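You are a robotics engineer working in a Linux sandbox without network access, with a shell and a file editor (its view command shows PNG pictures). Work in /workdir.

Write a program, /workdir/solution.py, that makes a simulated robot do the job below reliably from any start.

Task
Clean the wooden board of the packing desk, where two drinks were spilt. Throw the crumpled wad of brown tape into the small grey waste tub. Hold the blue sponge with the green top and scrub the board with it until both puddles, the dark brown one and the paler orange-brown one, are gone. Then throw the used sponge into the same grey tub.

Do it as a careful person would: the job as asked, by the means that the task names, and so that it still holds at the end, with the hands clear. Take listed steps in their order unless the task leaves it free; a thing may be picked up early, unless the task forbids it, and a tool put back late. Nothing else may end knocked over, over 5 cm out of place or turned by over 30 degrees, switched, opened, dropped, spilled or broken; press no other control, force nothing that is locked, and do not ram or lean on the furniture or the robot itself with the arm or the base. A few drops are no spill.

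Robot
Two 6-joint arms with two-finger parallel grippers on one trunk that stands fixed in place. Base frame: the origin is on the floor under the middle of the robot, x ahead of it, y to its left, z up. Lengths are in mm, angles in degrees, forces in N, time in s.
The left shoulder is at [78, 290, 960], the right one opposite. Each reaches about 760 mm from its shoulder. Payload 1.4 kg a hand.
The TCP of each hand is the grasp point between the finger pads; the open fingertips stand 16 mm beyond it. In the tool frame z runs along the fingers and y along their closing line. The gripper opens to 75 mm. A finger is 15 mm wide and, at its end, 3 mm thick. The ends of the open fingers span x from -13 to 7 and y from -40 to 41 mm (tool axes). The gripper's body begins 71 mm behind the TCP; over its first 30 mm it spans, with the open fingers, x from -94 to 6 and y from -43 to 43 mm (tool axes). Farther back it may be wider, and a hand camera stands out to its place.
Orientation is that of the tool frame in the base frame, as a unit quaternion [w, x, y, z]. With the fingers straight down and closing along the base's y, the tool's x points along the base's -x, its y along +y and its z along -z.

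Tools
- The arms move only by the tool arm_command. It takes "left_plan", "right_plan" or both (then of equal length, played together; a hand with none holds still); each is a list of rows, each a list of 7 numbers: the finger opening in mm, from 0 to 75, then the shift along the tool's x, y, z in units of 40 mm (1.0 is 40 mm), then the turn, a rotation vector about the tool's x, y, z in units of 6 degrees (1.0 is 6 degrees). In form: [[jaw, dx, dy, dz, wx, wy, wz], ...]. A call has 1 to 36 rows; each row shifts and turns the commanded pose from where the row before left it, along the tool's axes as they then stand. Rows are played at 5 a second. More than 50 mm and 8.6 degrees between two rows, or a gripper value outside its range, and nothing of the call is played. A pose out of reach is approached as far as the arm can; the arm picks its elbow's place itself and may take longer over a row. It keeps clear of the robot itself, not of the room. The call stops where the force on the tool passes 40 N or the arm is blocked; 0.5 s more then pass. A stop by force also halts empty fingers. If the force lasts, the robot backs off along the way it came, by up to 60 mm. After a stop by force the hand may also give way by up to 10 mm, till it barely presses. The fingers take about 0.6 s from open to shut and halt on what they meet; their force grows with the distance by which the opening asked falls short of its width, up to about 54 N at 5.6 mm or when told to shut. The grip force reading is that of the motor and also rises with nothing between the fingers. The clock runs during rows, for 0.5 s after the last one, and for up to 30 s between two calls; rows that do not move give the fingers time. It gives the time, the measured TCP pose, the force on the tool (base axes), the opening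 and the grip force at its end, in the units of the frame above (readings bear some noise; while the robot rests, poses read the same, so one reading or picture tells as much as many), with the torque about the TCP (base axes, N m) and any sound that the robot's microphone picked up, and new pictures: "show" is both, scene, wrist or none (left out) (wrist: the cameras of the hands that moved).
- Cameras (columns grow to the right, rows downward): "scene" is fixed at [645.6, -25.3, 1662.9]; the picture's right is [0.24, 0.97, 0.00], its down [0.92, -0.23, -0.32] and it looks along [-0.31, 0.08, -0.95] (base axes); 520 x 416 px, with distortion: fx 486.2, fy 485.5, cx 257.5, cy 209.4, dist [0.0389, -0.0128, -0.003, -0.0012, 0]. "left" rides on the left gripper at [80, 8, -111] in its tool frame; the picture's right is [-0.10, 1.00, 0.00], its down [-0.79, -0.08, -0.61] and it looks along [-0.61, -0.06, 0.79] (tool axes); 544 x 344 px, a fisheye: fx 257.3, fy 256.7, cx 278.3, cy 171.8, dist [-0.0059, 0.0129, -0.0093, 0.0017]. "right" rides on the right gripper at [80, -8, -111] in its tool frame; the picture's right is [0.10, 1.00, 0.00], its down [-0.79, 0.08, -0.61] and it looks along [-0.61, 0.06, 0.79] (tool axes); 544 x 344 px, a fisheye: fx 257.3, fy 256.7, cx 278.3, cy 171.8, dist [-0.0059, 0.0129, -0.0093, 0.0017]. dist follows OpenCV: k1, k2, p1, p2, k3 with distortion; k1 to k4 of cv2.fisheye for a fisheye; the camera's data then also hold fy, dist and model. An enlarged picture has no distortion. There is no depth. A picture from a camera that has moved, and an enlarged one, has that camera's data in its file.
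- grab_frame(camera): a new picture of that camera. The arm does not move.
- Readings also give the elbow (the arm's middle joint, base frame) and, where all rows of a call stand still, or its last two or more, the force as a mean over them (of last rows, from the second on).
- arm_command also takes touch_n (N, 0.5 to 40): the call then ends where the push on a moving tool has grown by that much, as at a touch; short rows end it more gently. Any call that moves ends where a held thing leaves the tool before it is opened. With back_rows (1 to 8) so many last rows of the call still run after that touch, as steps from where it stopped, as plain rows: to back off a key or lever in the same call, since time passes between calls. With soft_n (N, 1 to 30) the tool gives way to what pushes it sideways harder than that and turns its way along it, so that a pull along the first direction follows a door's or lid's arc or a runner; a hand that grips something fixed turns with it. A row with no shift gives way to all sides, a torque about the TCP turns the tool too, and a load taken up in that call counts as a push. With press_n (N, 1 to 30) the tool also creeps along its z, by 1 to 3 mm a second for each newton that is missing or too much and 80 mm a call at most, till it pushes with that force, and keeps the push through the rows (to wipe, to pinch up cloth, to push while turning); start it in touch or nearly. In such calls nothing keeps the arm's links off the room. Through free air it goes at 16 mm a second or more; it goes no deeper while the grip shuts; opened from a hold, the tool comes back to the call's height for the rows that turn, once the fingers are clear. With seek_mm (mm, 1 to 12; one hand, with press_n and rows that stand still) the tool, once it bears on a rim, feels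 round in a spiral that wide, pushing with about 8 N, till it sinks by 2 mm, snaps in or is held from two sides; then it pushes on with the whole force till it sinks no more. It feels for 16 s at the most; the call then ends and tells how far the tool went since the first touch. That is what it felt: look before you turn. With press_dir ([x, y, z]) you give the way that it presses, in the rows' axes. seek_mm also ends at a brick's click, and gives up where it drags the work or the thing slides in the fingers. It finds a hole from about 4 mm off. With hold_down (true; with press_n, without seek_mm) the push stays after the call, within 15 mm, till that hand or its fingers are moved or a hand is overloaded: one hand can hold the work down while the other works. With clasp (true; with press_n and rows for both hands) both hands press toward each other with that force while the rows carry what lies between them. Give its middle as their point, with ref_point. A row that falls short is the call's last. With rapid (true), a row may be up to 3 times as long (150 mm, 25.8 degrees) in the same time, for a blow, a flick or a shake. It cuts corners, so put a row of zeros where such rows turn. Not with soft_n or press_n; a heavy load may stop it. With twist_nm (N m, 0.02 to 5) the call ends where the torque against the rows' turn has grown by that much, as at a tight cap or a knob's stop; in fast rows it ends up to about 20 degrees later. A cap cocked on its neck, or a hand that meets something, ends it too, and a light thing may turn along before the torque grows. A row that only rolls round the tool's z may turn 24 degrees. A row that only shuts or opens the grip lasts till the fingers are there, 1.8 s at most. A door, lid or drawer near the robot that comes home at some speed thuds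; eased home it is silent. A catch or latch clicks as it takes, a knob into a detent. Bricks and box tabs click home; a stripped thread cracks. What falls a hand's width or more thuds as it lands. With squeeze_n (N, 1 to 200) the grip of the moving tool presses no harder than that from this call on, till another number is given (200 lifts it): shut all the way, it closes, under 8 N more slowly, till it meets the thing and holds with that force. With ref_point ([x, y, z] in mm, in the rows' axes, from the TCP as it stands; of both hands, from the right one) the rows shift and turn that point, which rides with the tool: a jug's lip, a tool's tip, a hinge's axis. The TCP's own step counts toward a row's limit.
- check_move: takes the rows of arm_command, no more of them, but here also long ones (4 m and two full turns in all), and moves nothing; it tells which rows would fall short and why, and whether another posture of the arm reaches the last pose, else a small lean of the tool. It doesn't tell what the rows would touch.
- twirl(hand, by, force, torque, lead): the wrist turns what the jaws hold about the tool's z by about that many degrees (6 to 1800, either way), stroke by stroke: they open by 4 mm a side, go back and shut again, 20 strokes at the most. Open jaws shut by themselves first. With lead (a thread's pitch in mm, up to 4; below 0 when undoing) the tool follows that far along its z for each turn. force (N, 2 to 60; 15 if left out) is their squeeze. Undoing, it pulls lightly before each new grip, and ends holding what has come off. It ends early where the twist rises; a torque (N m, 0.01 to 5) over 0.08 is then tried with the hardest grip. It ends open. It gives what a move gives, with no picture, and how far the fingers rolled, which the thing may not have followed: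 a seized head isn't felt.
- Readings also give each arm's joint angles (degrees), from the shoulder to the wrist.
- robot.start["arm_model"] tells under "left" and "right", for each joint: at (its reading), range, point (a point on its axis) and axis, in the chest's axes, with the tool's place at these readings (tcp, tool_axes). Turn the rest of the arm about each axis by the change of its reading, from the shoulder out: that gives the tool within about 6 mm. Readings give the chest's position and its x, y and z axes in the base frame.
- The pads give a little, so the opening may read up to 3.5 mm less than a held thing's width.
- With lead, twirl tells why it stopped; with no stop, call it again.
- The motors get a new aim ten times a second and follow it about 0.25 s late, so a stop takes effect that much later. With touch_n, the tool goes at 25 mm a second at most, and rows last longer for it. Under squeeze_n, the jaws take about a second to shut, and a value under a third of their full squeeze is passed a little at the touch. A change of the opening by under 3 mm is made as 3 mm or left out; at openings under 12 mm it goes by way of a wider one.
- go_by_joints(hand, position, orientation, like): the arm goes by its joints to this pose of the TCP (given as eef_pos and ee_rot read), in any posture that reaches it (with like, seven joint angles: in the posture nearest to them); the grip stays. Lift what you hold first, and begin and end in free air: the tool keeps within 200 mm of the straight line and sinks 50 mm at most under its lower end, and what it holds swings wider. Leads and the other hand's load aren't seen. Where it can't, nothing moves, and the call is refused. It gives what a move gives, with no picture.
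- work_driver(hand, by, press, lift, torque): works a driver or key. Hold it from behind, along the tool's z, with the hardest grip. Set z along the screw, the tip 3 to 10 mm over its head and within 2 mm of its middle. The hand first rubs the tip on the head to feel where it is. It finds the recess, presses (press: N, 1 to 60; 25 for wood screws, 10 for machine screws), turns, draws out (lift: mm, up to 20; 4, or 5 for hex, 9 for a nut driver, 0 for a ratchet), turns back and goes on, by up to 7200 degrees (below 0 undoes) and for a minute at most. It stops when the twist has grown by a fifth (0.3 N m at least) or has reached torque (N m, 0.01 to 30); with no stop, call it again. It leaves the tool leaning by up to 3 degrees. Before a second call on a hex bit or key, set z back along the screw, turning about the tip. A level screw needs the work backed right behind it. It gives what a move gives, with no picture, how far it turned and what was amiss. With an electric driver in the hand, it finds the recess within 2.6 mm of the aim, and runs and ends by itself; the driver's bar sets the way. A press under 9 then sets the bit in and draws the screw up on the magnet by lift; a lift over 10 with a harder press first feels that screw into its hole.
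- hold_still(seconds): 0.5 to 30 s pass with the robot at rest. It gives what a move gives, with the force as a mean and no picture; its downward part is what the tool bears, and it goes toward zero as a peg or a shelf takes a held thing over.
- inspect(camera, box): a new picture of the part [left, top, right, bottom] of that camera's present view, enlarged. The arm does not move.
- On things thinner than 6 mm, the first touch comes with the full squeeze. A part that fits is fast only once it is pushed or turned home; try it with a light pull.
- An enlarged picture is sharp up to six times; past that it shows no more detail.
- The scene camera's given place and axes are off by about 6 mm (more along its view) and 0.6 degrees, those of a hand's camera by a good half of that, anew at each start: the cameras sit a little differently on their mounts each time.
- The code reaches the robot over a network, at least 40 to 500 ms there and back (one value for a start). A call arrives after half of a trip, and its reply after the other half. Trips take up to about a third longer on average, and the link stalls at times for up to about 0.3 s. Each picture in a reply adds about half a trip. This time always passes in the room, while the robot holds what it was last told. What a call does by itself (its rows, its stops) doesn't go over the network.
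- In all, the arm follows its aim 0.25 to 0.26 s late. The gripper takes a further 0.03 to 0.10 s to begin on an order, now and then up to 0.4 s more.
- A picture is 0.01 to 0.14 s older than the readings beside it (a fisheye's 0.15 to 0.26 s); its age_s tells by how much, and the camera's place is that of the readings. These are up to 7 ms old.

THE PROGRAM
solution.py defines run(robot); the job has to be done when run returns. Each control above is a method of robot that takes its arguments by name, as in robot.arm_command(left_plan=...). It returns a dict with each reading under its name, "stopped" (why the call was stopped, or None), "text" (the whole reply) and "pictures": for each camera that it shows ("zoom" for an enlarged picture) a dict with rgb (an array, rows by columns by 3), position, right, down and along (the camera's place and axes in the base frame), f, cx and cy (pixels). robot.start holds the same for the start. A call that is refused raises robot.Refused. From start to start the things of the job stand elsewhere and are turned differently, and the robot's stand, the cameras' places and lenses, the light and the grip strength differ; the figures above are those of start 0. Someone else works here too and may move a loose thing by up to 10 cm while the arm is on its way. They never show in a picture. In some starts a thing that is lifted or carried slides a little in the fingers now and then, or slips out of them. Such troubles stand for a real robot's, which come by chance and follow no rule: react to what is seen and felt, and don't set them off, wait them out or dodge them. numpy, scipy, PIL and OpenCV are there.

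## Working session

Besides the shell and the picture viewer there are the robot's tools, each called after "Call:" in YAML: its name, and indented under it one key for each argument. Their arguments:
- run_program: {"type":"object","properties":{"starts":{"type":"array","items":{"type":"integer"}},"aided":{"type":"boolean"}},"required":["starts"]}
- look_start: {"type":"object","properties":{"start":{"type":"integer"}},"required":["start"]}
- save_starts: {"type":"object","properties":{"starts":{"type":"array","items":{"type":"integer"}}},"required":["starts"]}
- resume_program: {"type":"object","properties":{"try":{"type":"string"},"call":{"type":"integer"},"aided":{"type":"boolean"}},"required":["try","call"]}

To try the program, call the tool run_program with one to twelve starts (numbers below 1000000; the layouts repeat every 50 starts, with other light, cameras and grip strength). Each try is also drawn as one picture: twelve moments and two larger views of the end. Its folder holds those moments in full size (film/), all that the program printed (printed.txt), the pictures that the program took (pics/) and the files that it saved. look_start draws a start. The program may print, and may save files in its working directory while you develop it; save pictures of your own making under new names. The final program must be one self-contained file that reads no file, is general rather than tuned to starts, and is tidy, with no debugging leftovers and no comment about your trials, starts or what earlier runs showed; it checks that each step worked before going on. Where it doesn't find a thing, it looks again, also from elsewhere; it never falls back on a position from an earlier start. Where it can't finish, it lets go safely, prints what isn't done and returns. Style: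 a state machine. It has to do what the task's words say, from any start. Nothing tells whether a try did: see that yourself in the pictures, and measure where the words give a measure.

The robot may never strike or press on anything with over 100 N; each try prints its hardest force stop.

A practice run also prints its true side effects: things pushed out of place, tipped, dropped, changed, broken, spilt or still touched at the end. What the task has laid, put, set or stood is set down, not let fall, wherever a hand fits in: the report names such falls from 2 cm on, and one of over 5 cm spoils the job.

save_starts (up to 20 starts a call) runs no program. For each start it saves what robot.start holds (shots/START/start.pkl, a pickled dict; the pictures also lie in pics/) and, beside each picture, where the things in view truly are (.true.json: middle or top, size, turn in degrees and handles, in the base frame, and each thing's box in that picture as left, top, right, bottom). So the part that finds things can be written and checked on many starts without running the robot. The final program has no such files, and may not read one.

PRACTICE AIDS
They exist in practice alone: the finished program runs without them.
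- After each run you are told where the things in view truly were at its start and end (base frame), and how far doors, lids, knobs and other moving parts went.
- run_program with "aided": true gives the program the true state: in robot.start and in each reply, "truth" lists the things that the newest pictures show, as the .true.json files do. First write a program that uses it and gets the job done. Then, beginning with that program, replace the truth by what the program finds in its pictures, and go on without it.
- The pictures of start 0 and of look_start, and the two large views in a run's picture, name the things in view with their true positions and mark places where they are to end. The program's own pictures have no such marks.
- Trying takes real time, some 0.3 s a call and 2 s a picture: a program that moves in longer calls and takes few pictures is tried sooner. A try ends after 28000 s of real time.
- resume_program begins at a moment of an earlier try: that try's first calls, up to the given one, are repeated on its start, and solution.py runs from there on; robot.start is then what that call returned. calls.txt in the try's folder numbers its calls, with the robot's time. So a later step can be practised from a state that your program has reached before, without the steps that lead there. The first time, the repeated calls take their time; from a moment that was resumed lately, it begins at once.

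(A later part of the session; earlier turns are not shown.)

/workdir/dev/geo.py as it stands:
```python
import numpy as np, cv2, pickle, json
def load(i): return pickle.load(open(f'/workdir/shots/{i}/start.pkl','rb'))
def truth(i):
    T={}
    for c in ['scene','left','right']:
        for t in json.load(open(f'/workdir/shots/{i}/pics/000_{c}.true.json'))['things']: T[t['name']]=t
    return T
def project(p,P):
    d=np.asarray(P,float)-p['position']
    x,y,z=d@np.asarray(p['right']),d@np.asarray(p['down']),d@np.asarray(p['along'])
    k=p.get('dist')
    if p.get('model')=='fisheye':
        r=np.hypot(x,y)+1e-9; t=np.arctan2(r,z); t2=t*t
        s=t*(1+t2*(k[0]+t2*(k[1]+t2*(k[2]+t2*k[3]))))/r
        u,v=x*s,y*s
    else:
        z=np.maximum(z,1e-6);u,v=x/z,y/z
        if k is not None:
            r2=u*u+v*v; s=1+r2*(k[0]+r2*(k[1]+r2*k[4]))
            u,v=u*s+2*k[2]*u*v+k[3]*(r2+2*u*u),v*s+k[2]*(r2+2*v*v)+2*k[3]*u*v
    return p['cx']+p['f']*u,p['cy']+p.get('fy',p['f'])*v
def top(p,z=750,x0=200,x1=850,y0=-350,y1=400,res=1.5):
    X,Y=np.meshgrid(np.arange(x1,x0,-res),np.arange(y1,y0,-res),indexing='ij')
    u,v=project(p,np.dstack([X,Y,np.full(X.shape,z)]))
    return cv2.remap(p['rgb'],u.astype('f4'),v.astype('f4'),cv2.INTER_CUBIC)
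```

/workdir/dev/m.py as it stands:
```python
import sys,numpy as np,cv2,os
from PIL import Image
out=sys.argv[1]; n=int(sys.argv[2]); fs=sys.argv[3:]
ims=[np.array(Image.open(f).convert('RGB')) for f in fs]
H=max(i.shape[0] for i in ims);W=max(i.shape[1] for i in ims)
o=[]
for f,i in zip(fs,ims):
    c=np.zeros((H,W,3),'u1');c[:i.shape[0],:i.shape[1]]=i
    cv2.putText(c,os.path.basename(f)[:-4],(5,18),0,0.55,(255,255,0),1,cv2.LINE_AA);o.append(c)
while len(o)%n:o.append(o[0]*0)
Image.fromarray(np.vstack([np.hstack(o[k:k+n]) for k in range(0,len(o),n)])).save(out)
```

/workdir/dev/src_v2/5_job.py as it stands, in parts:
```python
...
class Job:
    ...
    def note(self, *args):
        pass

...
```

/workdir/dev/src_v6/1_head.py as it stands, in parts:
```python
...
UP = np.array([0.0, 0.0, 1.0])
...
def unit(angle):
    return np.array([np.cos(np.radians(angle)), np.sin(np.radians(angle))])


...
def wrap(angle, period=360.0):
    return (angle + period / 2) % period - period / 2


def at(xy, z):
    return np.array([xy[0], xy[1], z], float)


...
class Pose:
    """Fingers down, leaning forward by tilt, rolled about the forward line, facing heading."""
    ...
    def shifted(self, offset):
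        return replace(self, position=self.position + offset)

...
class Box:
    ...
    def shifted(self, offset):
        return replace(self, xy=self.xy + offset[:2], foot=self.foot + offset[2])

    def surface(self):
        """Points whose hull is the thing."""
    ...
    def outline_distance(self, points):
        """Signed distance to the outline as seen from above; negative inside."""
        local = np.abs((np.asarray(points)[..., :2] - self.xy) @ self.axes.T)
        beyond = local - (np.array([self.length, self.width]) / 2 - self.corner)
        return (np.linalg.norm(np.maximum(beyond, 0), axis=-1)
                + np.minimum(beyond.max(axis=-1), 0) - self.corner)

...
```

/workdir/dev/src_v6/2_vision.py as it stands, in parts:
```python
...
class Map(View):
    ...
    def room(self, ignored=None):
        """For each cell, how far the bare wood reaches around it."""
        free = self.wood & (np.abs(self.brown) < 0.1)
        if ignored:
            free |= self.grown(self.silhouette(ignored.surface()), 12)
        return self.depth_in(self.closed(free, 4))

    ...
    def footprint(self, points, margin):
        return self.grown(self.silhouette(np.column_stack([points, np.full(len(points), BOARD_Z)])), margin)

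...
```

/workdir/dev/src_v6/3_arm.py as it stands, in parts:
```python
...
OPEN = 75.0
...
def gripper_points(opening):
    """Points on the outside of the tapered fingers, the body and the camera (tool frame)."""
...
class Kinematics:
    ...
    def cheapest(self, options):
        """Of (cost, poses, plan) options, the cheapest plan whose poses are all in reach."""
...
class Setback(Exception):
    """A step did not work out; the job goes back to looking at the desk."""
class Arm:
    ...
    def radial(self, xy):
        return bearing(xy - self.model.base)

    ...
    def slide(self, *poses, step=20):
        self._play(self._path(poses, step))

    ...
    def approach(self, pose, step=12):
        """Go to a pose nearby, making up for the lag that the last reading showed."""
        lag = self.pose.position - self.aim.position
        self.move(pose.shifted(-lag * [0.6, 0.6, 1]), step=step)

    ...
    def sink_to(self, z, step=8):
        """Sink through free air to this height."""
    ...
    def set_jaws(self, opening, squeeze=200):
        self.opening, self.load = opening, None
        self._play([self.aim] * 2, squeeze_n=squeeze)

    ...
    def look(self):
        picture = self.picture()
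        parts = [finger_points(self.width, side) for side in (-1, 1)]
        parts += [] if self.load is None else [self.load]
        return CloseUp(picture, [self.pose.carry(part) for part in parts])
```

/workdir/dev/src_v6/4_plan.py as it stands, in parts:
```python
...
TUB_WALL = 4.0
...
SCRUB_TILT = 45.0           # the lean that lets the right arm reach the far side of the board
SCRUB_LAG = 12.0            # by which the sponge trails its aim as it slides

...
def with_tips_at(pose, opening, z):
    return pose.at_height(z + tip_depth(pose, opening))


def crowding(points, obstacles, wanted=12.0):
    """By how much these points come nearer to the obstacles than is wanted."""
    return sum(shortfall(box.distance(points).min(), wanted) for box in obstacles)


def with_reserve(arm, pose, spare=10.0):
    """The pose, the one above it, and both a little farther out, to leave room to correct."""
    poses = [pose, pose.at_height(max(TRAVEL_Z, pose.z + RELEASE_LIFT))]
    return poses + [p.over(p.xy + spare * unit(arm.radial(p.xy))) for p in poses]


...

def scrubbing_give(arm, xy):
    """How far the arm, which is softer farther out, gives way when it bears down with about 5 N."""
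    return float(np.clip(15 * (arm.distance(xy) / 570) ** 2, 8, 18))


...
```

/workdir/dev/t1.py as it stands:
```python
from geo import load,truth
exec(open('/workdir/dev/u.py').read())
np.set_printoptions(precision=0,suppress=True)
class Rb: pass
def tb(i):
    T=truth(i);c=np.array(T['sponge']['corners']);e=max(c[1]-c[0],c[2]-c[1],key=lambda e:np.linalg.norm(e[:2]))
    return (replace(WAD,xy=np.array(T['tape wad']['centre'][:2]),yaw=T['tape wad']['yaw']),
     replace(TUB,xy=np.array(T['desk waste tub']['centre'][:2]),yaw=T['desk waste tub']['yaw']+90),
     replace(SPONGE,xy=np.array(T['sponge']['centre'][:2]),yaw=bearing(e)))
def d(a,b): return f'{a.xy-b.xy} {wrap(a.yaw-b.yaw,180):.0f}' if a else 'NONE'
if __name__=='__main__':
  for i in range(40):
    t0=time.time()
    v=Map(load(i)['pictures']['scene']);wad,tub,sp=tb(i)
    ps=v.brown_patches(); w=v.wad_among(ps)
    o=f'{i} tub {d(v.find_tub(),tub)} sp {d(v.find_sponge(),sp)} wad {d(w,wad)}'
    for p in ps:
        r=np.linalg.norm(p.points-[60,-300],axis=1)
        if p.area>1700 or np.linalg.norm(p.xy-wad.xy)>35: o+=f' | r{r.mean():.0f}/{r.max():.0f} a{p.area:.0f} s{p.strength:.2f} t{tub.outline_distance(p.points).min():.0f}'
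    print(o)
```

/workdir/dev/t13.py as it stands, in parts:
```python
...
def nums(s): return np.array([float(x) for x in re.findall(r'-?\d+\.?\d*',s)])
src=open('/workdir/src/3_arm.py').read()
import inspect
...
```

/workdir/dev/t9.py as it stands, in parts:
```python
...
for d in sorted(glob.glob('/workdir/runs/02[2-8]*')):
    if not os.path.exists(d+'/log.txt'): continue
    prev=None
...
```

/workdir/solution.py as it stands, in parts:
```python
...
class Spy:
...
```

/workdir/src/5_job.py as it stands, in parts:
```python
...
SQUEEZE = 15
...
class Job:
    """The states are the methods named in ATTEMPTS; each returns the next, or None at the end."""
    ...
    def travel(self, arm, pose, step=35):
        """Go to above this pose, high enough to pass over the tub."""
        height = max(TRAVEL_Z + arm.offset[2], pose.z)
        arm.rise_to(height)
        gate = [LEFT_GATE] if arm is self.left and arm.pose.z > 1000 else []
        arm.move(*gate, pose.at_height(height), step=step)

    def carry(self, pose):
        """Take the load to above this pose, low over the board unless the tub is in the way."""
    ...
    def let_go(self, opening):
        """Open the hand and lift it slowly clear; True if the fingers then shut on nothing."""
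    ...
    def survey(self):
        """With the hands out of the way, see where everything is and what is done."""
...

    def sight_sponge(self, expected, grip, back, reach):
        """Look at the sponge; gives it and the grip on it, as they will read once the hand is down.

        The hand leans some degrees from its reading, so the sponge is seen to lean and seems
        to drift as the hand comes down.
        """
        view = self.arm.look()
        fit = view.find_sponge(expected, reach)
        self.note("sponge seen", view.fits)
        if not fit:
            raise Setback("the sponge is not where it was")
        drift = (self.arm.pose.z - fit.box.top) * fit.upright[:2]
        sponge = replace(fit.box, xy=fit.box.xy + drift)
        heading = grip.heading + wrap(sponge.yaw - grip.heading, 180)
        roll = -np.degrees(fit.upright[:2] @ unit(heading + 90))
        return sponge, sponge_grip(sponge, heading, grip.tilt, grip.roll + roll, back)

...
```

View /workdir/runs/030_start51/film.png

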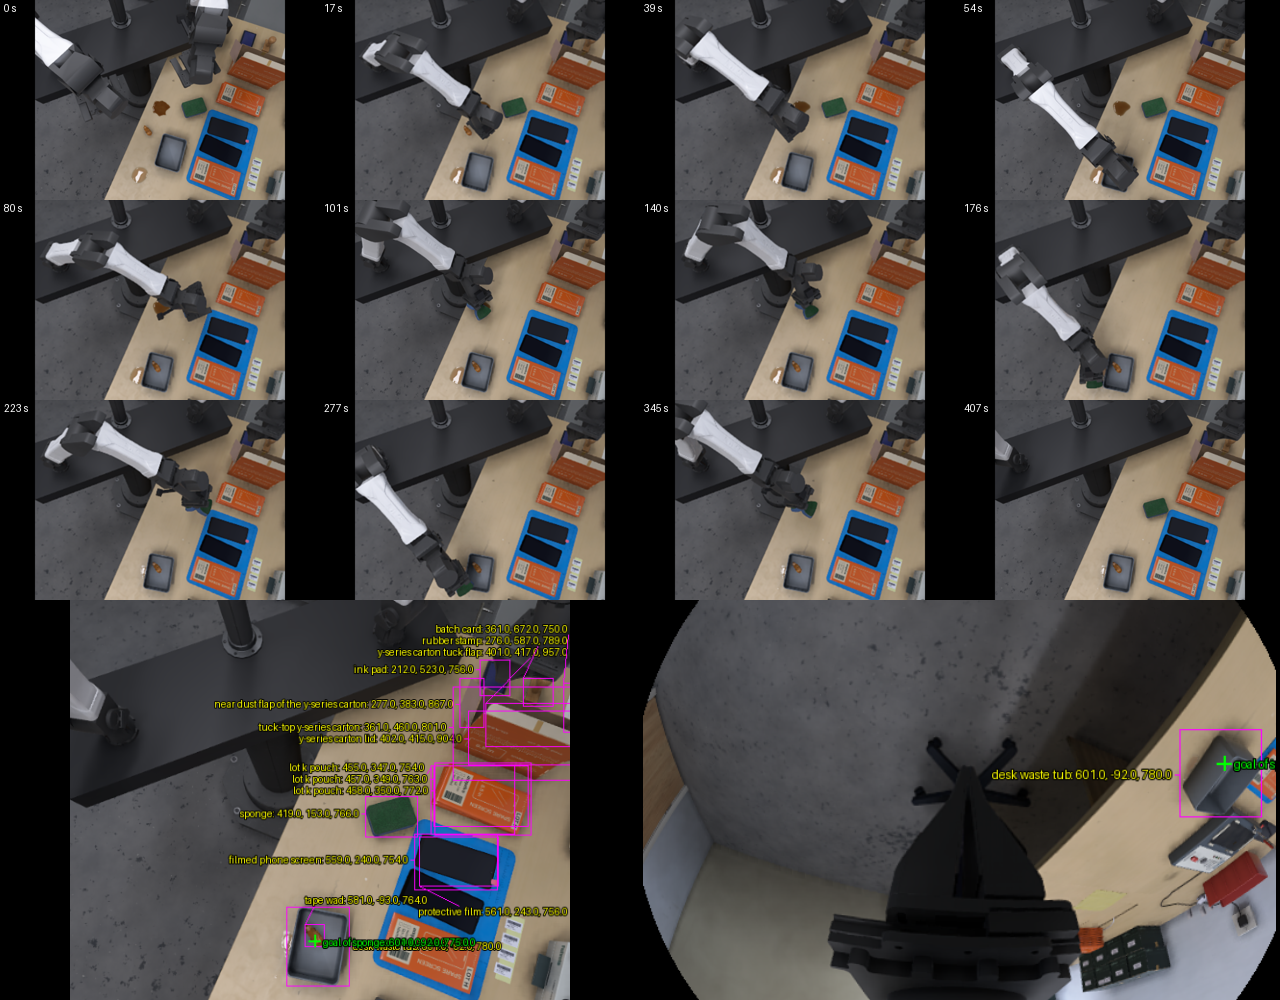

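```bash
cd /workdir && grep -l . runs/*/log.txt | wc -l; grep -H -e SETBACK -e MOVED runs/02[0-9]*/log.txt runs/01[0-9]*/log.txt runs/030*/log.txt | grep -v -e start18 -e 030_start51 | cut -d'|' -f1 | sed 's/runs\///; s/\/log.txt//' | cut -c1-130; cat dev/t3.py dev/u.py
```

```text
64
022_start0:#24 t37 p5 SETBACK the right arm stopped: stopped in row 4 (right hand): the held thing left the tool; the commanded po
022_start21:#22 t42 p5 SETBACK the right arm stopped: stopped in row 6 (right hand): the held thing left the tool; the commanded p
022_start21:#51 t98 p21 SETBACK the wad is not where it was 
022_start21:#78 t157 p37 SETBACK the wad is not where it was 
022_start21:#105 t216 p53 SETBACK the wad is not where it was 
022_start22:#28 t44 p6 TUB MOVED 
022_start22:#72 t109 p20 SETBACK the right arm stopped: stopped in row 3 (right hand): the force on the tool passed its limit at 4
026_start22:#52 t84 p12 SETBACK something is under the right hand 
026_start37:#26 t43 p5 SETBACK the right arm stopped: stopped in row 5 (right hand): the held thing left the tool; the commanded p
026_start37:#240 t426 p83 SETBACK a puddle's place is out of sight 
026_start37:#257 t446 p90 SETBACK a puddle's place is out of sight 
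026_start37:#273 t464 p97 SETBACK a puddle's place is out of sight 
026_start37:#289 t483 p104 SETBACK a puddle's place is out of sight 
026_start37:#306 t503 p111 SETBACK a puddle's place is out of sight 
026_start37:#322 t522 p118 SETBACK a puddle's place is out of sight 
026_start8:#82 t145 p17 SETBACK something is under the right hand 
026_start8:#184 t383 p44 TUB MOVED 
026_start8:#214 t464 p51 TUB MOVED 
027_start11:#27 t42 p6 TUB MOVED 
027_start13:#135 t286 p31 TUB MOVED 
027_start26:#134 t288 p33 TUB MOVED 
028_start34:#100 t205 p24 TUB MOVED 
012_start4:#62 t133 SETBACK the right arm stopped: stopped in row 2 (right hand): the arm was blocked; the commanded pose is now t
018_start0:#37 t52 p8 SETBACK the right hand is empty 
018_start0:#58 t89 p13 SETBACK the right hand is empty 
018_start1:#31 t37 p8 SETBACK the fingers do not get round the wad 
018_start1:#65 t75 p16 SETBACK the fingers do not get round the wad 
018_start1:#100 t115 p24 SETBACK the fingers do not get round the wad 
018_start1:#135 t154 p32 SETBACK the fingers do not get round the wad 
018_start1:#170 t193 p40 SETBACK the fingers do not get round the wad 
018_start2:#59 t121 p18 SETBACK the fingers missed the sponge 
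018_start2:#76 t158 p23 SETBACK the fingers missed the sponge 
018_start21:#13 t25 p4 SETBACK the wad is not between the fingers 
018_start21:#29 t55 p8 SETBACK the wad is not between the fingers 
018_start24:#33 t47 p8 SETBACK the fingers do not get round the wad 
018_start24:#71 t100 p16 SETBACK the fingers do not get round the wad 
018_start24:#106 t151 p24 SETBACK the fingers do not get round the wad 
018_start24:#144 t204 p32 SETBACK the fingers do not get round the wad 
018_start24:#182 t257 p40 SETBACK the fingers do not get round the wad 
018_start24:#223 t334 p53 SETBACK the left hand is empty 
018_start3:#37 t69 p13 SETBACK the left hand is empty 
018_start5:#58 t111 p18 SETBACK the fingers missed the sponge 
018_start5:#74 t142 p23 SETBACK the fingers missed the sponge 
018_start5:#90 t174 p28 SETBACK the fingers missed the sponge 
018_start5:#106 t205 p33 SETBACK the fingers missed the sponge 
018_start5:#123 t237 p38 SETBACK the fingers missed the sponge 
018_start6:#19 t33 p5 TUB MOVED 
018_start6:#26 t44 p7 TUB MOVED 
018_start6:#33 t54 p9 TUB MOVED 
018_start6:#40 t65 p11 TUB MOVED 
018_start6:#46 t75 p13 TUB MOVED 
018_start6:#53 t86 p15 TUB MOVED 
018_start6:#59 t96 p17 TUB MOVED 
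018_start6:#66 t106 p19 TUB MOVED 
from t1 import *
for i in (map(int,sys.argv[1:]) if len(sys.argv)>1 else range(40)):
    t0=time.time()
    r=Rb();r.start=load(i);A={s:Arm(r,s) for s in ('left','right')}
    wad,tub,sp=tb(i); v=Map(r.start['pictures']['scene'])
    o=f'{i} '
    gs=[(plan_wad_grip(A[s],wad,[tub,sp],[]),s) for s in A]
    g,s=min(((g,s) for g,s in gs if g),key=lambda x:x[0][0]+8*(x[1]=='left'))
    o+=f'{s[0]}:{g[0]:.0f} sk{wrap(g[1].heading-wad.yaw,180):.0f} {g[1].angles[1:]} o{g[2]:.0f} a{np.linalg.norm(g[1].xy-wad.xy):.0f} c{tub.distance(g[1].carry(gripper_points(g[2]))).min():.0f} '
    A[s].load=g[1].in_tool(wad.surface()); d=plan_drop(A[s],tub,g[1].tilt); op=replace(tub,length=122,width=92)
    o+=f'wm{-op.outline_distance(d.carry(A[s].load)).max():.0f} | ' if d else 'NOWDROP '
    arm=A['right']
    g=arm.model.cheapest([(c,with_reserve(arm,p),(c,p)) for c,p in sponge_grips(arm,sp,[tub],[45]) if c<40])
    if g: o+=f'direct {g[0]:.0f} turn {g[1].heading-arm.radial(sp.xy):.0f}'
    else:
        h=plan_handover(A['left'],arm,v,sp,tub)
        o+=f'hand {h[0].angles} cr{crowding(h[0].carry(gripper_points(75)),[tub]):.0f} -> {h[1].xy} {h[1].heading:.0f}' if h else 'NO HANDOVER'
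    grip=sponge_grip(sp,sp.yaw,45);arm.load=grip.in_tool(sp.surface())
    d=plan_drop(arm,tub,45)
    o+=f' | r{arm.distance(tub.xy):.0f} rel{wrap(tub.yaw-arm.radial(tub.xy),180):.0f} {d.angles-[arm.radial(tub.xy),0,0]} m{-op.outline_distance(d.carry(arm.load)).max():.0f} res{int(arm.model.reaches(with_reserve(arm,d,20)).all())}' if d else ' nodrop'
    print(o,f'{time.time()-t0:.0f}s')
import sys,time,json,glob,os
from PIL import Image
exec(''.join(open('/workdir/src/'+f).read() for f in ['1_head.py','2_vision.py','3_arm.py','4_plan.py','5_job.py']))
np.set_printoptions(precision=2,suppress=True,linewidth=200)
def pic(f):
    f=f[:-4] if f.endswith('.png') else f
    p=json.load(open(f+'.json'));p={k:(np.array(v) if isinstance(v,list) else v) for k,v in p.items()}
    p['rgb']=np.array(Image.open(f+'.png').convert('RGB'));return p
def tcp_of(p,side):
    s=1 if side=='left' else -1
    C=np.array([[-0.1*s,1,0],[-0.79,-0.08*s,-0.61],[-0.61,-0.06*s,0.79]]).T
    R=np.array([p['right'],p['down'],p['along']]).T@np.linalg.inv(C)
    return p['position']-R@[80,8*s,-111]
def show(ims,n,out='/workdir/view/a.png'):
    H=max(i.shape[0] for i in ims);W=max(i.shape[1] for i in ims);o=[]
    for i in ims:
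        if i.ndim==2: i=np.dstack([i]*3)
        c=np.zeros((H+2,W+2,3),'u1');c[:i.shape[0],:i.shape[1]]=i.clip(0,255);o.append(c)
    while len(o)%n:o.append(o[0]*0)
    Image.fromarray(np.vstack([np.hstack(o[k:k+n]) for k in range(0,len(o),n)])).save(out)
def outline(im,m,c):
    cv2.drawContours(im,cv2.findContours(m.astype('u1'),cv2.RETR_LIST,cv2.CHAIN_APPROX_NONE)[0],-1,c,1)
def u8(v): return v.rgb.clip(0,255).astype('u1').copy()
def pose_of(p,side):
    s=1 if side=='left' else -1
    C=np.array([[-0.1*s,1,0],[-0.79,-0.08*s,-0.61],[-0.61,-0.06*s,0.79]]).T
    R=np.array([p['right'],p['down'],p['along']]).T@np.linalg.inv(C)
    U,_,V=np.linalg.svd(R);R=U@V
    return Pose.of(p['position']-R@[80.3,8.3*s,-110.4],R)
def closeup(f,width):
    p=pic(f);ps=pose_of(p,'left' if 'left' in f else 'right')
    v=CloseUp(p,[ps.carry(finger_points(width,s)) for s in(-1,1)]);v.pose=ps;return v
def draw(v,*boxes):
    im=(255*(v.rgb.clip(0,255)/255)**.7).astype('u1').copy()
    if hasattr(v,'hidden'): outline(im,v.hidden,(0,255,255))
    for box in boxes:
      if box:
        for r in v.cells_of(box.surface()): cv2.circle(im,(int(round(r[1])),int(round(r[0]))),1,(255,0,0),-1)
    return im
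def fs(fits): return ' '.join(f'[{x.box.xy} y{wrap(x.box.yaw,180):.1f} f{x.box.foot:.1f} m{x.misfit:.2f} l{x.lean:.1f}]' for x in fits if x)
```

View /workdir/view/a.png

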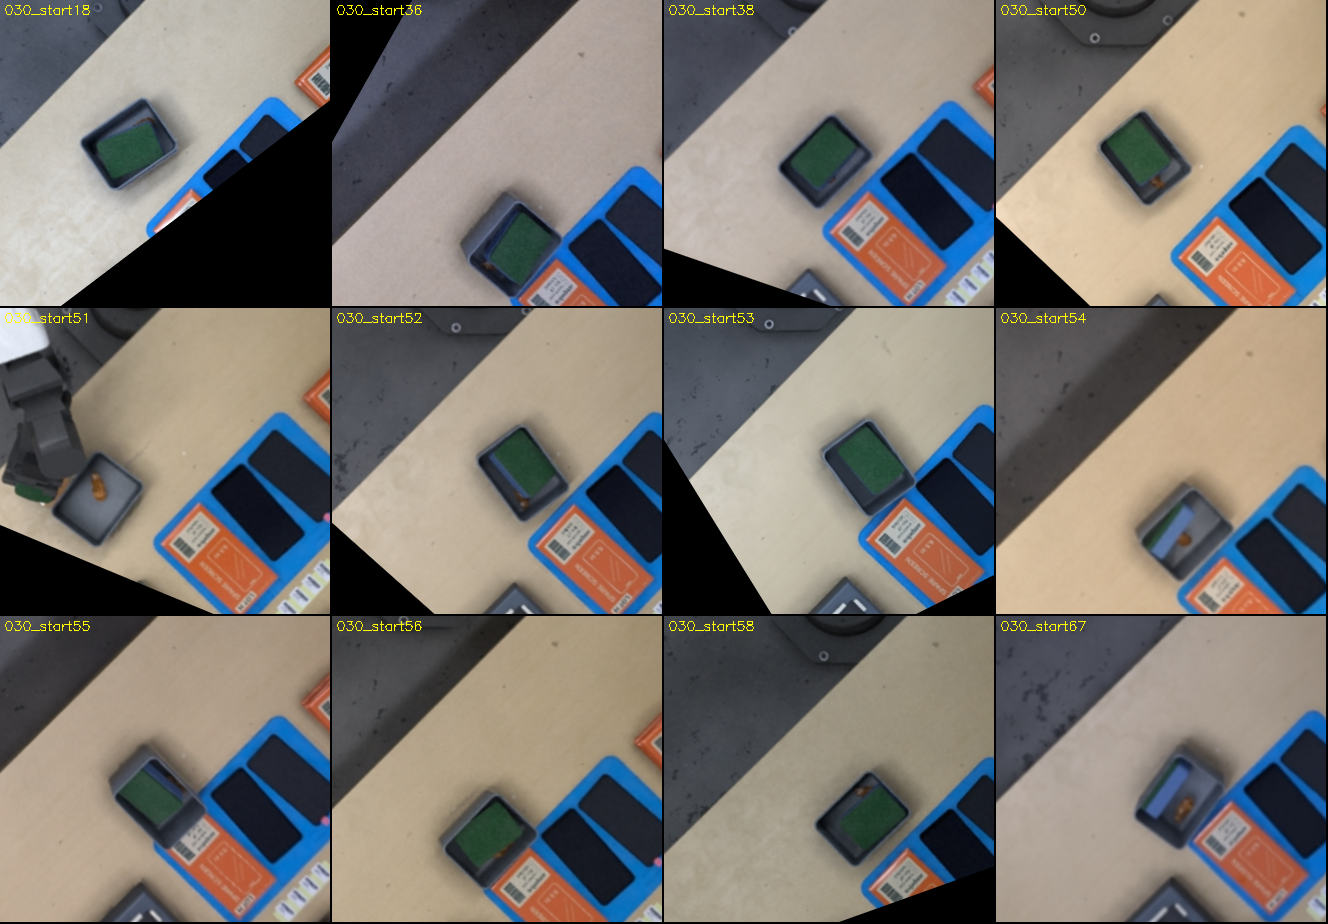

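```bash
cd /workdir && for d in 022_start22 027_start11 018_start6 030_start51; do echo $d; grep ' survey ' runs/$d/log.txt | grep -v STATE | cut -d'|' -f1 | cut -c1-190 | head -3; done; cat dev/t1.py | head -40
```

```text
022_start22
#3 t6 p1 survey Box([569.1  46.5] yaw -45 foot 750.0) Box([431.5 205.1] yaw 29 foot 750.0) Box([472.6  19.9] yaw -16 foot 750.0) <[374.3  63.8] [ 597.8 -123. ]> 
#40 t69 p9 survey Box([575.  39.] yaw -41 foot 750.0) Box([431.5 205.1] yaw 29 foot 750.0) None <[374.3  63.8] [ 597.8 -123. ]> 
#137 t252 p39 survey Box([575.  39.] yaw -41 foot 750.0) Box([575.5  29. ] yaw -49 foot 750.0) None <[374.3  63.8] [ 597.8 -123. ]> 
027_start11
#2 t4 p1 survey Box([584.2 102.6] yaw 35 foot 750.0) Box([492.1 219.2] yaw -77 foot 750.0) Box([504.3  -1.4] yaw -73 foot 750.0) <[418.1  98.8] [643.3 -84. ]> 
#40 t66 p10 survey Box([584.  102.2] yaw 36 foot 750.0) Box([492.1 219.2] yaw -77 foot 750.0) None <[418.1  98.8] [643.3 -84. ]> 
#70 t119 p15 survey Box([584.1 102.1] yaw 36 foot 750.0) Box([389.  233.7] yaw 56 foot 750.0) None <[418.1  98.8] [643.3 -84. ]> 
018_start6
#3 t6 p1 survey Box([640.2   3.1] yaw -44 foot 750.0) Box([437.7 223.8] yaw 48 foot 750.0) Box([ 538.9 -136.1] yaw -10 foot 750.0) <[413.2  24.1] [ 639.5 -164. ]> 
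030_start51
#3 t7 p1 survey Box([556.2 -19.7] yaw -39 foot 750.0) Box([422.3 149.2] yaw 84 foot 750.0) Box([436.1 -71.6] yaw 14 foot 750.0) <[364.   19.2] [ 586.8 -167.6]> 
#40 t67 p10 survey Box([601.8 -92.9] yaw -37 foot 750.0) Box([421.9 149.2] yaw 84 foot 750.0) None <[364.   19.2] [ 586.8 -167.6]> 
from geo import load,truth
exec(open('/workdir/dev/u.py').read())
np.set_printoptions(precision=0,suppress=True)
class Rb: pass
def tb(i):
    T=truth(i);c=np.array(T['sponge']['corners']);e=max(c[1]-c[0],c[2]-c[1],key=lambda e:np.linalg.norm(e[:2]))
    return (replace(WAD,xy=np.array(T['tape wad']['centre'][:2]),yaw=T['tape wad']['yaw']),
     replace(TUB,xy=np.array(T['desk waste tub']['centre'][:2]),yaw=T['desk waste tub']['yaw']+90),
     replace(SPONGE,xy=np.array(T['sponge']['centre'][:2]),yaw=bearing(e)))
def d(a,b): return f'{a.xy-b.xy} {wrap(a.yaw-b.yaw,180):.0f}' if a else 'NONE'
if __name__=='__main__':
  for i in range(40):
    t0=time.time()
    v=Map(load(i)['pictures']['scene']);wad,tub,sp=tb(i)
    ps=v.brown_patches(); w=v.wad_among(ps)
    o=f'{i} tub {d(v.find_tub(),tub)} sp {d(v.find_sponge(),sp)} wad {d(w,wad)}'
    for p in ps:
        r=np.linalg.norm(p.points-[60,-300],axis=1)
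        if p.area>1700 or np.linalg.norm(p.xy-wad.xy)>35: o+=f' | r{r.mean():.0f}/{r.max():.0f} a{p.area:.0f} s{p.strength:.2f} t{tub.outline_distance(p.points).min():.0f}'
    print(o)
```

```bash
cd /workdir && grep -H ' survey ' runs/*/log.txt | grep -v STATE | python3 -c "
import sys,re,collections,numpy as np
D=collections.defaultdict(list)
for l in sys.stdin:
    m=re.match(r'runs/(\w+)/.*? survey Box\(\[\s*([-\d.]+)\s+([-\d.]+)\s*\]',l)
    if m: D[m[1]].append((float(m[2]),float(m[3])))
for k,v in D.items():
    v=np.array(v);d=np.linalg.norm(v-v[0],axis=1).max()
    if d>20: print(k,v.tolist())
print(len(D),len({k.split('_')[1] for k in D}))
"; grep -h -e MOVED -e 'T:tub' runs/018_start6/log.txt | head -3 | cut -c1-250; cd dev; python3 t1.py 2>&1 | sed 's/.*wad//' | grep -o ' t[-0-9]*' | tr -d 't' | sort -n | tr '\n' ' '
```

```text
018_start21 [[468.2, 52.3], [484.0, 35.7], [485.7, 34.4], [485.3, 34.8], [485.3, 34.8]]
022_start0 [[531.2, -7.9], [524.6, 76.5], [524.6, 76.5], [524.6, 76.5], [524.6, 76.5]]
030_start51 [[556.2, -19.7], [601.8, -92.9]]
61 49
#19 t33 p5 TUB MOVED |r [641.2  -0.5 847. ] [26.7 55.5  0.2] w24.6 F[-1.5 -0.8  2.4] T:wad[650.  -1. 845.] T:tub[652.  -3. 780.]
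#26 t44 p7 TUB MOVED |r [640.8   0.3 848. ] [27.6 55.2 -0.1] w24.6 F[3.5 1.7 1.1] T:wad[648.   3. 846.] T:tub[652.  -3. 780.]
#33 t54 p9 TUB MOVED |r [639.9   0.  849.4] [27.5 55.2 -0.1] w24.6 F[-1.9  0.5  1.8] T:wad[647.   3. 847.] T:tub[652.  -3. 780.]
 35  36  40  40  41  41  44  44  47  49  50  50  51  51  51  53  53  54  54  55  55  57  57  58  58  59  60  60  62  63  64  65  65  65  65  66  67  67  70  71  71  76  76  77  79  80  80  80  83  84  85  85  85  85  87  88  88  90  91  91  92  93  94  95  95  97  99  100  103  103  104  108  112  112  115  116  120  125  128  132  367 
```

```bash
cd /workdir && cat > dev/ed.py <<'EOF'
def sub(p, old, new):
    s = open(p).read(); assert s.count(old) == 1, (p, old, s.count(old)); open(p, 'w').write(s.replace(old, new))
H='/workdir/src/1_head.py'; V='/workdir/src/2_vision.py'; A='/workdir/src/3_arm.py'; P='/workdir/src/4_plan.py'; J='/workdir/src/5_job.py'
EOF
cat > dev/e2.py <<'EOF'
from ed import *
sub(P, '''def scrubbing_give(''', '''def clear_place(view, tub, puddles):
    """The nearest free place at which the tub leaves room to scrub the puddles, or None."""
    free = view.room(ignored=tub) > 0
    for distance, angle in product(range(10, 121, 5), range(0, 360, 10)):
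        place = replace(tub, xy=tub.xy + distance * unit(angle))
        if (place.outline_distance(np.vstack(puddles)).min() > SCRUB_ROOM + 10
                and free[view.footprint(place.surface()[:, :2], 2)].all()):
            return place
    return None


def plan_tub_grip(arm, tub, shift, obstacles):
    """The pose in which the fingers pinch a wall of the tub to slide it by this shift, or None."""
    options = []
    for wall, way, tilt in product((0, 90, 180, 270), (-90, 90), (15, 25, 35, 45)):
        xy = tub.xy + ((tub.width if wall % 180 else tub.length) - TUB_WALL) / 2 * unit(tub.yaw + wall)
        turn = wrap(tub.yaw + wall + way - arm.radial(xy))
        grip = with_tips_at(Pose(at(xy, 0), arm.radial(xy) + turn, tilt), 0, tub.top - 20)
        cost = abs(turn) / 10 + tilt / 5 + crowding(grip.carry(gripper_points(OPEN)), obstacles)
        options.append((cost, with_reserve(arm, grip) + with_reserve(arm, grip.shifted(shift)), grip))
    return arm.model.cheapest(options)


def scrubbing_give(''')
sub(P, '''SCRUB_LAG = 12.0 ''', '''SCRUB_ROOM = 22.0           # that the sponge needs between a puddle and the tub
SCRUB_LAG = 12.0 ''')
sub(J, '''    def sight_sponge(''', '''    def slide_tub(self, place):
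        arm = self.arm = self.right
        shift = at(place.xy - self.tub.xy, 0)
        grip = plan_tub_grip(arm, self.tub.shifted(arm.offset), shift, [self.sponge.shifted(arm.offset)])
        if not grip:
            raise Setback("the tub is out of reach")
        self.note("tub plan", grip, shift)
        self.opening = arm.opening = OPEN
        self.travel(arm, grip)
        arm.approach(grip.shifted(35 * UP))
        arm.sink_to(grip.z)
        self.note("down")
        arm.look()  # dbg
        arm.set_jaws(0, SQUEEZE)
        self.note("pinched")
        arm.slide(arm.aim.shifted(shift), step=6)
        self.note("slid")
        arm.look()  # dbg
        self.let_go(OPEN)

    def sight_sponge(''')
EOF
cd dev && python3 e2.py && cd .. && sh dev/build.sh && cat >> solution.py <<'EOF'

def run(robot):
    j = Job(Spy(robot))
    j.survey()
    j.slide_tub(replace(j.tub, xy=j.tub.xy + 70 * unit(-45)))
    j.survey()
EOF
```

```text
(no output)
```

Call:
run_program:
  starts: [2,17]
  aided: true

```text
start 2: the program ran to its end; ended at 44 s after 16 calls; force stops 0; side effects: waste tub was pushed out of place; picture: runs/031_start2/film.png
truly, at the start (base frame, mm): tape wad middle [427.0, -9.0, 760.0], turned 114.0 degrees; desk waste tub middle [546.0, 55.0, 780.0], turned -54.0 degrees; sponge middle [467.0, 169.0, 766.0]; near dust flap of the y-series carton middle [277.0, 454.0, 867.0], turned to 142.0 degrees (shut 0.0, open 150.0); y-series carton tuck flap middle [401.0, 487.0, 957.0], turned to 18.0 degrees (shut 4.0, open 90.0); y-series carton lid middle [402.0, 486.0, 904.0], turned to 100.0 degrees (shut 0.0, open 175.0); lot k pouch middle [458.0, 420.0, 772.0]; lot k pouch middle [457.0, 420.0, 763.0]; protective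 film middle [561.0, 313.0, 756.0], its own corners [[481.0, 274.0, 756.0], [533.0, 229.0, 756.0], [636.0, 348.0, 756.0], [584.0, 393.0, 756.0]], 100% lying open; filmed phone screen middle [559.0, 311.0, 754.0], turned -41.0 degrees; lot k pouch middle [455.0, 417.0, 754.0]; bare phone screen middle [620.0, 245.0, 754.0], turned -48.0 degrees; silicone work mat middle [633.0, 251.0, 751.0], turned -44.0 degrees; tuck-top y-series carton middle [361.0, 530.0, 801.0], turned -47.0 degrees
truly, at the end (base frame, mm): tape wad middle [427.0, -9.0, 760.0], turned 114.0 degrees; desk waste tub middle [589.0, 13.0, 780.0], turned -52.0 degrees; sponge middle [467.0, 169.0, 766.0]; y-series carton tuck flap middle [401.0, 487.0, 957.0], turned to 18.0 degrees (shut 4.0, open 90.0); near dust flap of the y-series carton middle [277.0, 454.0, 867.0], turned to 142.0 degrees (shut 0.0, open 150.0); y-series carton lid middle [402.0, 486.0, 904.0], turned to 100.0 degrees (shut 0.0, open 175.0); tuck-top y-series carton middle [361.0, 530.0, 801.0], turned -47.0 degrees; lot k pouch middle [458.0, 420.0, 772.0]; far dust flap of the y-series carton middle [443.0, 608.0, 867.0], turned to 142.0 degrees (shut 0.0, open 150.0); lot k pouch middle [457.0, 420.0, 763.0]; lot k pouch middle [455.0, 417.0, 754.0]; ink pad middle [212.0, 594.0, 756.0], turned -45.0 degrees; rubber stamp middle [276.0, 658.0, 789.0], turned -45.0 degrees; protective film middle [561.0, 313.0, 756.0], its own corners [[481.0, 274.0, 756.0], [533.0, 229.0, 756.0], [636.0, 348.0, 756.0], [584.0, 393.0, 756.0]], 100% lying open; filmed phone screen middle [559.0, 311.0, 754.0], turned -41.0 degrees; bare phone screen middle [620.0, 245.0, 754.0], turned -48.0 degrees
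truly, parts that move: near dust flap of the y-series carton turns from 0 (shut) to 150 (open) degrees: 142 at the start, 142 to 142 on the way, 142 at the end; y-series carton tuck flap turns from 4 (shut) to 90 (open) degrees: 18 at the start, 18 to 18 on the way, 18 at the end; y-series carton lid turns from 0 (shut) to 175 (open) degrees: 100 at the start, 100 to 100 on the way, 100 at the end; far dust flap of the y-series carton turns from 0 (shut) to 150 (open) degrees: 142 at the start, 142 to 142 on the way, 142 at the end; contact bar turns from 0 (shut) to 110 (open) degrees: 110 at the start, 110 to 110 on the way, 110 at the end; tester switch turns from -12 (shut) to 12 (open) degrees: -12 at the start, -12 to -12 on the way, -12 at the end; test key slides from 0 (shut) to 2 (open) mm: -0 at the start, -0 to -0 on the way, -0 at the end

start 17: the program ran to its end; ended at 42 s after 16 calls; force stops 0; side effects: waste tub was pushed out of place; picture: runs/031_start17/film.png
truly, at the start (base frame, mm): tape wad middle [457.0, 33.0, 760.0], turned -37.0 degrees; desk waste tub middle [584.0, 61.0, 780.0], turned -125.0 degrees; sponge middle [357.0, 244.0, 766.0]; near dust flap of the y-series carton middle [277.0, 454.0, 867.0], turned to 142.0 degrees (shut 0.0, open 150.0); y-series carton tuck flap middle [400.0, 488.0, 957.0], turned to 18.0 degrees (shut 4.0, open 90.0); y-series carton lid middle [402.0, 486.0, 904.0], turned to 100.0 degrees (shut 0.0, open 175.0); lot k pouch middle [457.0, 420.0, 772.0]; lot k pouch middle [456.0, 420.0, 763.0]; lot k pouch middle [455.0, 418.0, 754.0]; protective film middle [561.0, 314.0, 756.0], its own corners [[481.0, 275.0, 756.0], [533.0, 229.0, 756.0], [636.0, 348.0,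 756.0], [584.0, 394.0, 756.0]], 100% lying open; filmed phone screen middle [558.0, 311.0, 754.0], turned -41.0 degrees; tuck-top y-series carton middle [360.0, 530.0, 801.0], turned -47.0 degrees; bare phone screen middle [620.0, 246.0, 754.0], turned -48.0 degrees; silicone work mat middle [633.0, 251.0, 751.0], turned -44.0 degrees
truly, at the end (base frame, mm): tape wad middle [457.0, 33.0, 760.0], turned -37.0 degrees; desk waste tub middle [623.0, 20.0, 780.0], turned -128.0 degrees; sponge middle [357.0, 244.0, 766.0]; y-series carton tuck flap middle [400.0, 488.0, 957.0], turned to 18.0 degrees (shut 4.0, open 90.0); near dust flap of the y-series carton middle [277.0, 454.0, 867.0], turned to 142.0 degrees (shut 0.0, open 150.0); y-series carton lid middle [402.0, 486.0, 904.0], turned to 100.0 degrees (shut 0.0, open 175.0); tuck-top y-series carton middle [360.0, 530.0, 801.0], turned -47.0 degrees; lot k pouch middle [457.0, 420.0, 772.0]; far dust flap of the y-series carton middle [442.0, 608.0, 867.0], turned to 142.0 degrees (shut 0.0, open 150.0); lot k pouch middle [456.0, 420.0, 763.0]; lot k pouch middle [455.0, 418.0, 754.0]; ink pad middle [212.0, 594.0, 756.0], turned -45.0 degrees; rubber stamp middle [276.0, 658.0, 789.0], turned -45.0 degrees; protective film middle [561.0, 314.0, 756.0], its own corners [[481.0, 275.0, 756.0], [533.0, 229.0, 756.0], [636.0, 348.0, 756.0], [584.0, 394.0, 756.0]], 100% lying open; filmed phone screen middle [558.0, 311.0, 754.0], turned -41.0 degrees
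truly, parts that move: near dust flap of the y-series carton turns from 0 (shut) to 150 (open) degrees: 142 at the start, 142 to 142 on the way, 142 at the end; y-series carton tuck flap turns from 4 (shut) to 90 (open) degrees: 18 at the start, 18 to 18 on the way, 18 at the end; y-series carton lid turns from 0 (shut) to 175 (open) degrees: 100 at the start, 100 to 100 on the way, 100 at the end; far dust flap of the y-series carton turns from 0 (shut) to 150 (open) degrees: 142 at the start, 142 to 142 on the way, 142 at the end; contact bar turns from 0 (shut) to 110 (open) degrees: 110 at the start, 110 to 110 on the way, 110 at the end
```

```bash
cd /workdir && cut -c1-260 runs/031_start*/log.txt; python3 dev/m.py view/a.png 4 $(ls runs/031_start2/pics/*right.png | tail -2) $(ls runs/031_start17/pics/*right.png | tail -2) 2>&1 | tail -1
```

```text
#3 t7 p1 survey Box([572.6  64.9] yaw -35 foot 750.0) Box([342.2 249.9] yaw -84 foot 750.0) Box([442.6  36.4] yaw -35 foot 750.0) <[343.   92.7] [569.5 -95.6]> |r [ 266.3 -437.8  998. ] [-30.2  11.7  -0.2] w74.9 F[-4.   3.6 -3.9]
#3 t7 p1 tub plan Pose([521.2 101.2 806.3] [54.8 45.   0. ]) [ 49.5 -49.5   0. ] |r [ 266.3 -437.8  998. ] [-30.2  11.7  -0.2] w74.9 F[-4.   3.6 -3.9]
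#6 t15 p1 down |r [523.5 102.9 805.8] [54.2 45.5 -0.2] w74.9 F[-2.7 -2.9  1.9]
#8 t22 p2 pinched |r [523.7 103.1 803.7] [54.9 45.8 -0.8] w2.7 F[-3.2 -2.6  1.1]
#9 t25 p2 slid |r [571.1  55.8 804.6] [54.5 46.2 -0.6] w2.7 F[-8.4 -4.3  1.4]
#13 t36 p3 let go |r [567.4  52.6 835.1] [54.7 44.1  0.5] w0.0 F[ 5.4  1.4 -1.5]
#16 t42 p4 survey Box([612.1  24.2] yaw -37 foot 750.0) Box([344.1 250.2] yaw -81 foot 750.0) Box([442.5  36.4] yaw -35 foot 750.0) <[343.   92.7] [569.5 -95.6]> |r [ 269.1 -438.7  998.5] [-30.1  12.2  -0.2] w0.0 F[-3.8  2.6 -3.9]
#3 t7 p1 survey Box([544.1  56.5] yaw 36 foot 750.0) Box([465.7 168.8] yaw -25 foot 750.0) Box([426.2 -10.5] yaw -67 foot 750.0) <[356.1  88.1] [579.4 -96.6]> |r [ 266.5 -437.9  998. ] [-30.4  11.4  -0.1] w75.0 F[-3.5  2.5 -3.2]
#3 t7 p1 tub plan Pose([572.7  17.9 806.3] [36.5 45.   0. ]) [ 49.5 -49.5   0. ] |r [ 266.5 -437.9  998. ] [-30.4  11.4  -0.1] w75.0 F[-3.5  2.5 -3.2]
#6 t16 p1 down |r [575.8  20.1 805.7] [36.  45.3  0. ] w75.0 F[-3.  -2.9  2.7] T:tub[546.  55. 780.]
#8 t23 p2 pinched |r [575.7  21.3 804.4] [36.3 45.8  0.5] w2.9 F[-0.1 -0.3  1.1] T:tub[543.  59. 780.]
#9 t26 p2 slid |r [622.6 -25.1 804.4] [36.2 46.   1. ] w2.7 F[-6.8 -1.9  1.2] T:tub[589.  13. 781.]
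#13 t38 p3 let go |r [621.2 -30.8 836.7] [36.4 44.2  0.2] w0.2 F[ 5.   2.8 -1.1] T:tub[589.  13. 780.]
#16 t44 p4 survey Box([586.3  15. ] yaw 38 foot 750.0) Box([465.9 168.7] yaw -25 foot 750.0) Box([426.2 -10.6] yaw -67 foot 750.0) <[356.1  88.1] [579.4 -96.6]> |r [ 268.8 -438.8  999.9] [-30.4  11.9  -0.1] w0.2 F[-3.3  2.8 -3.2]
```

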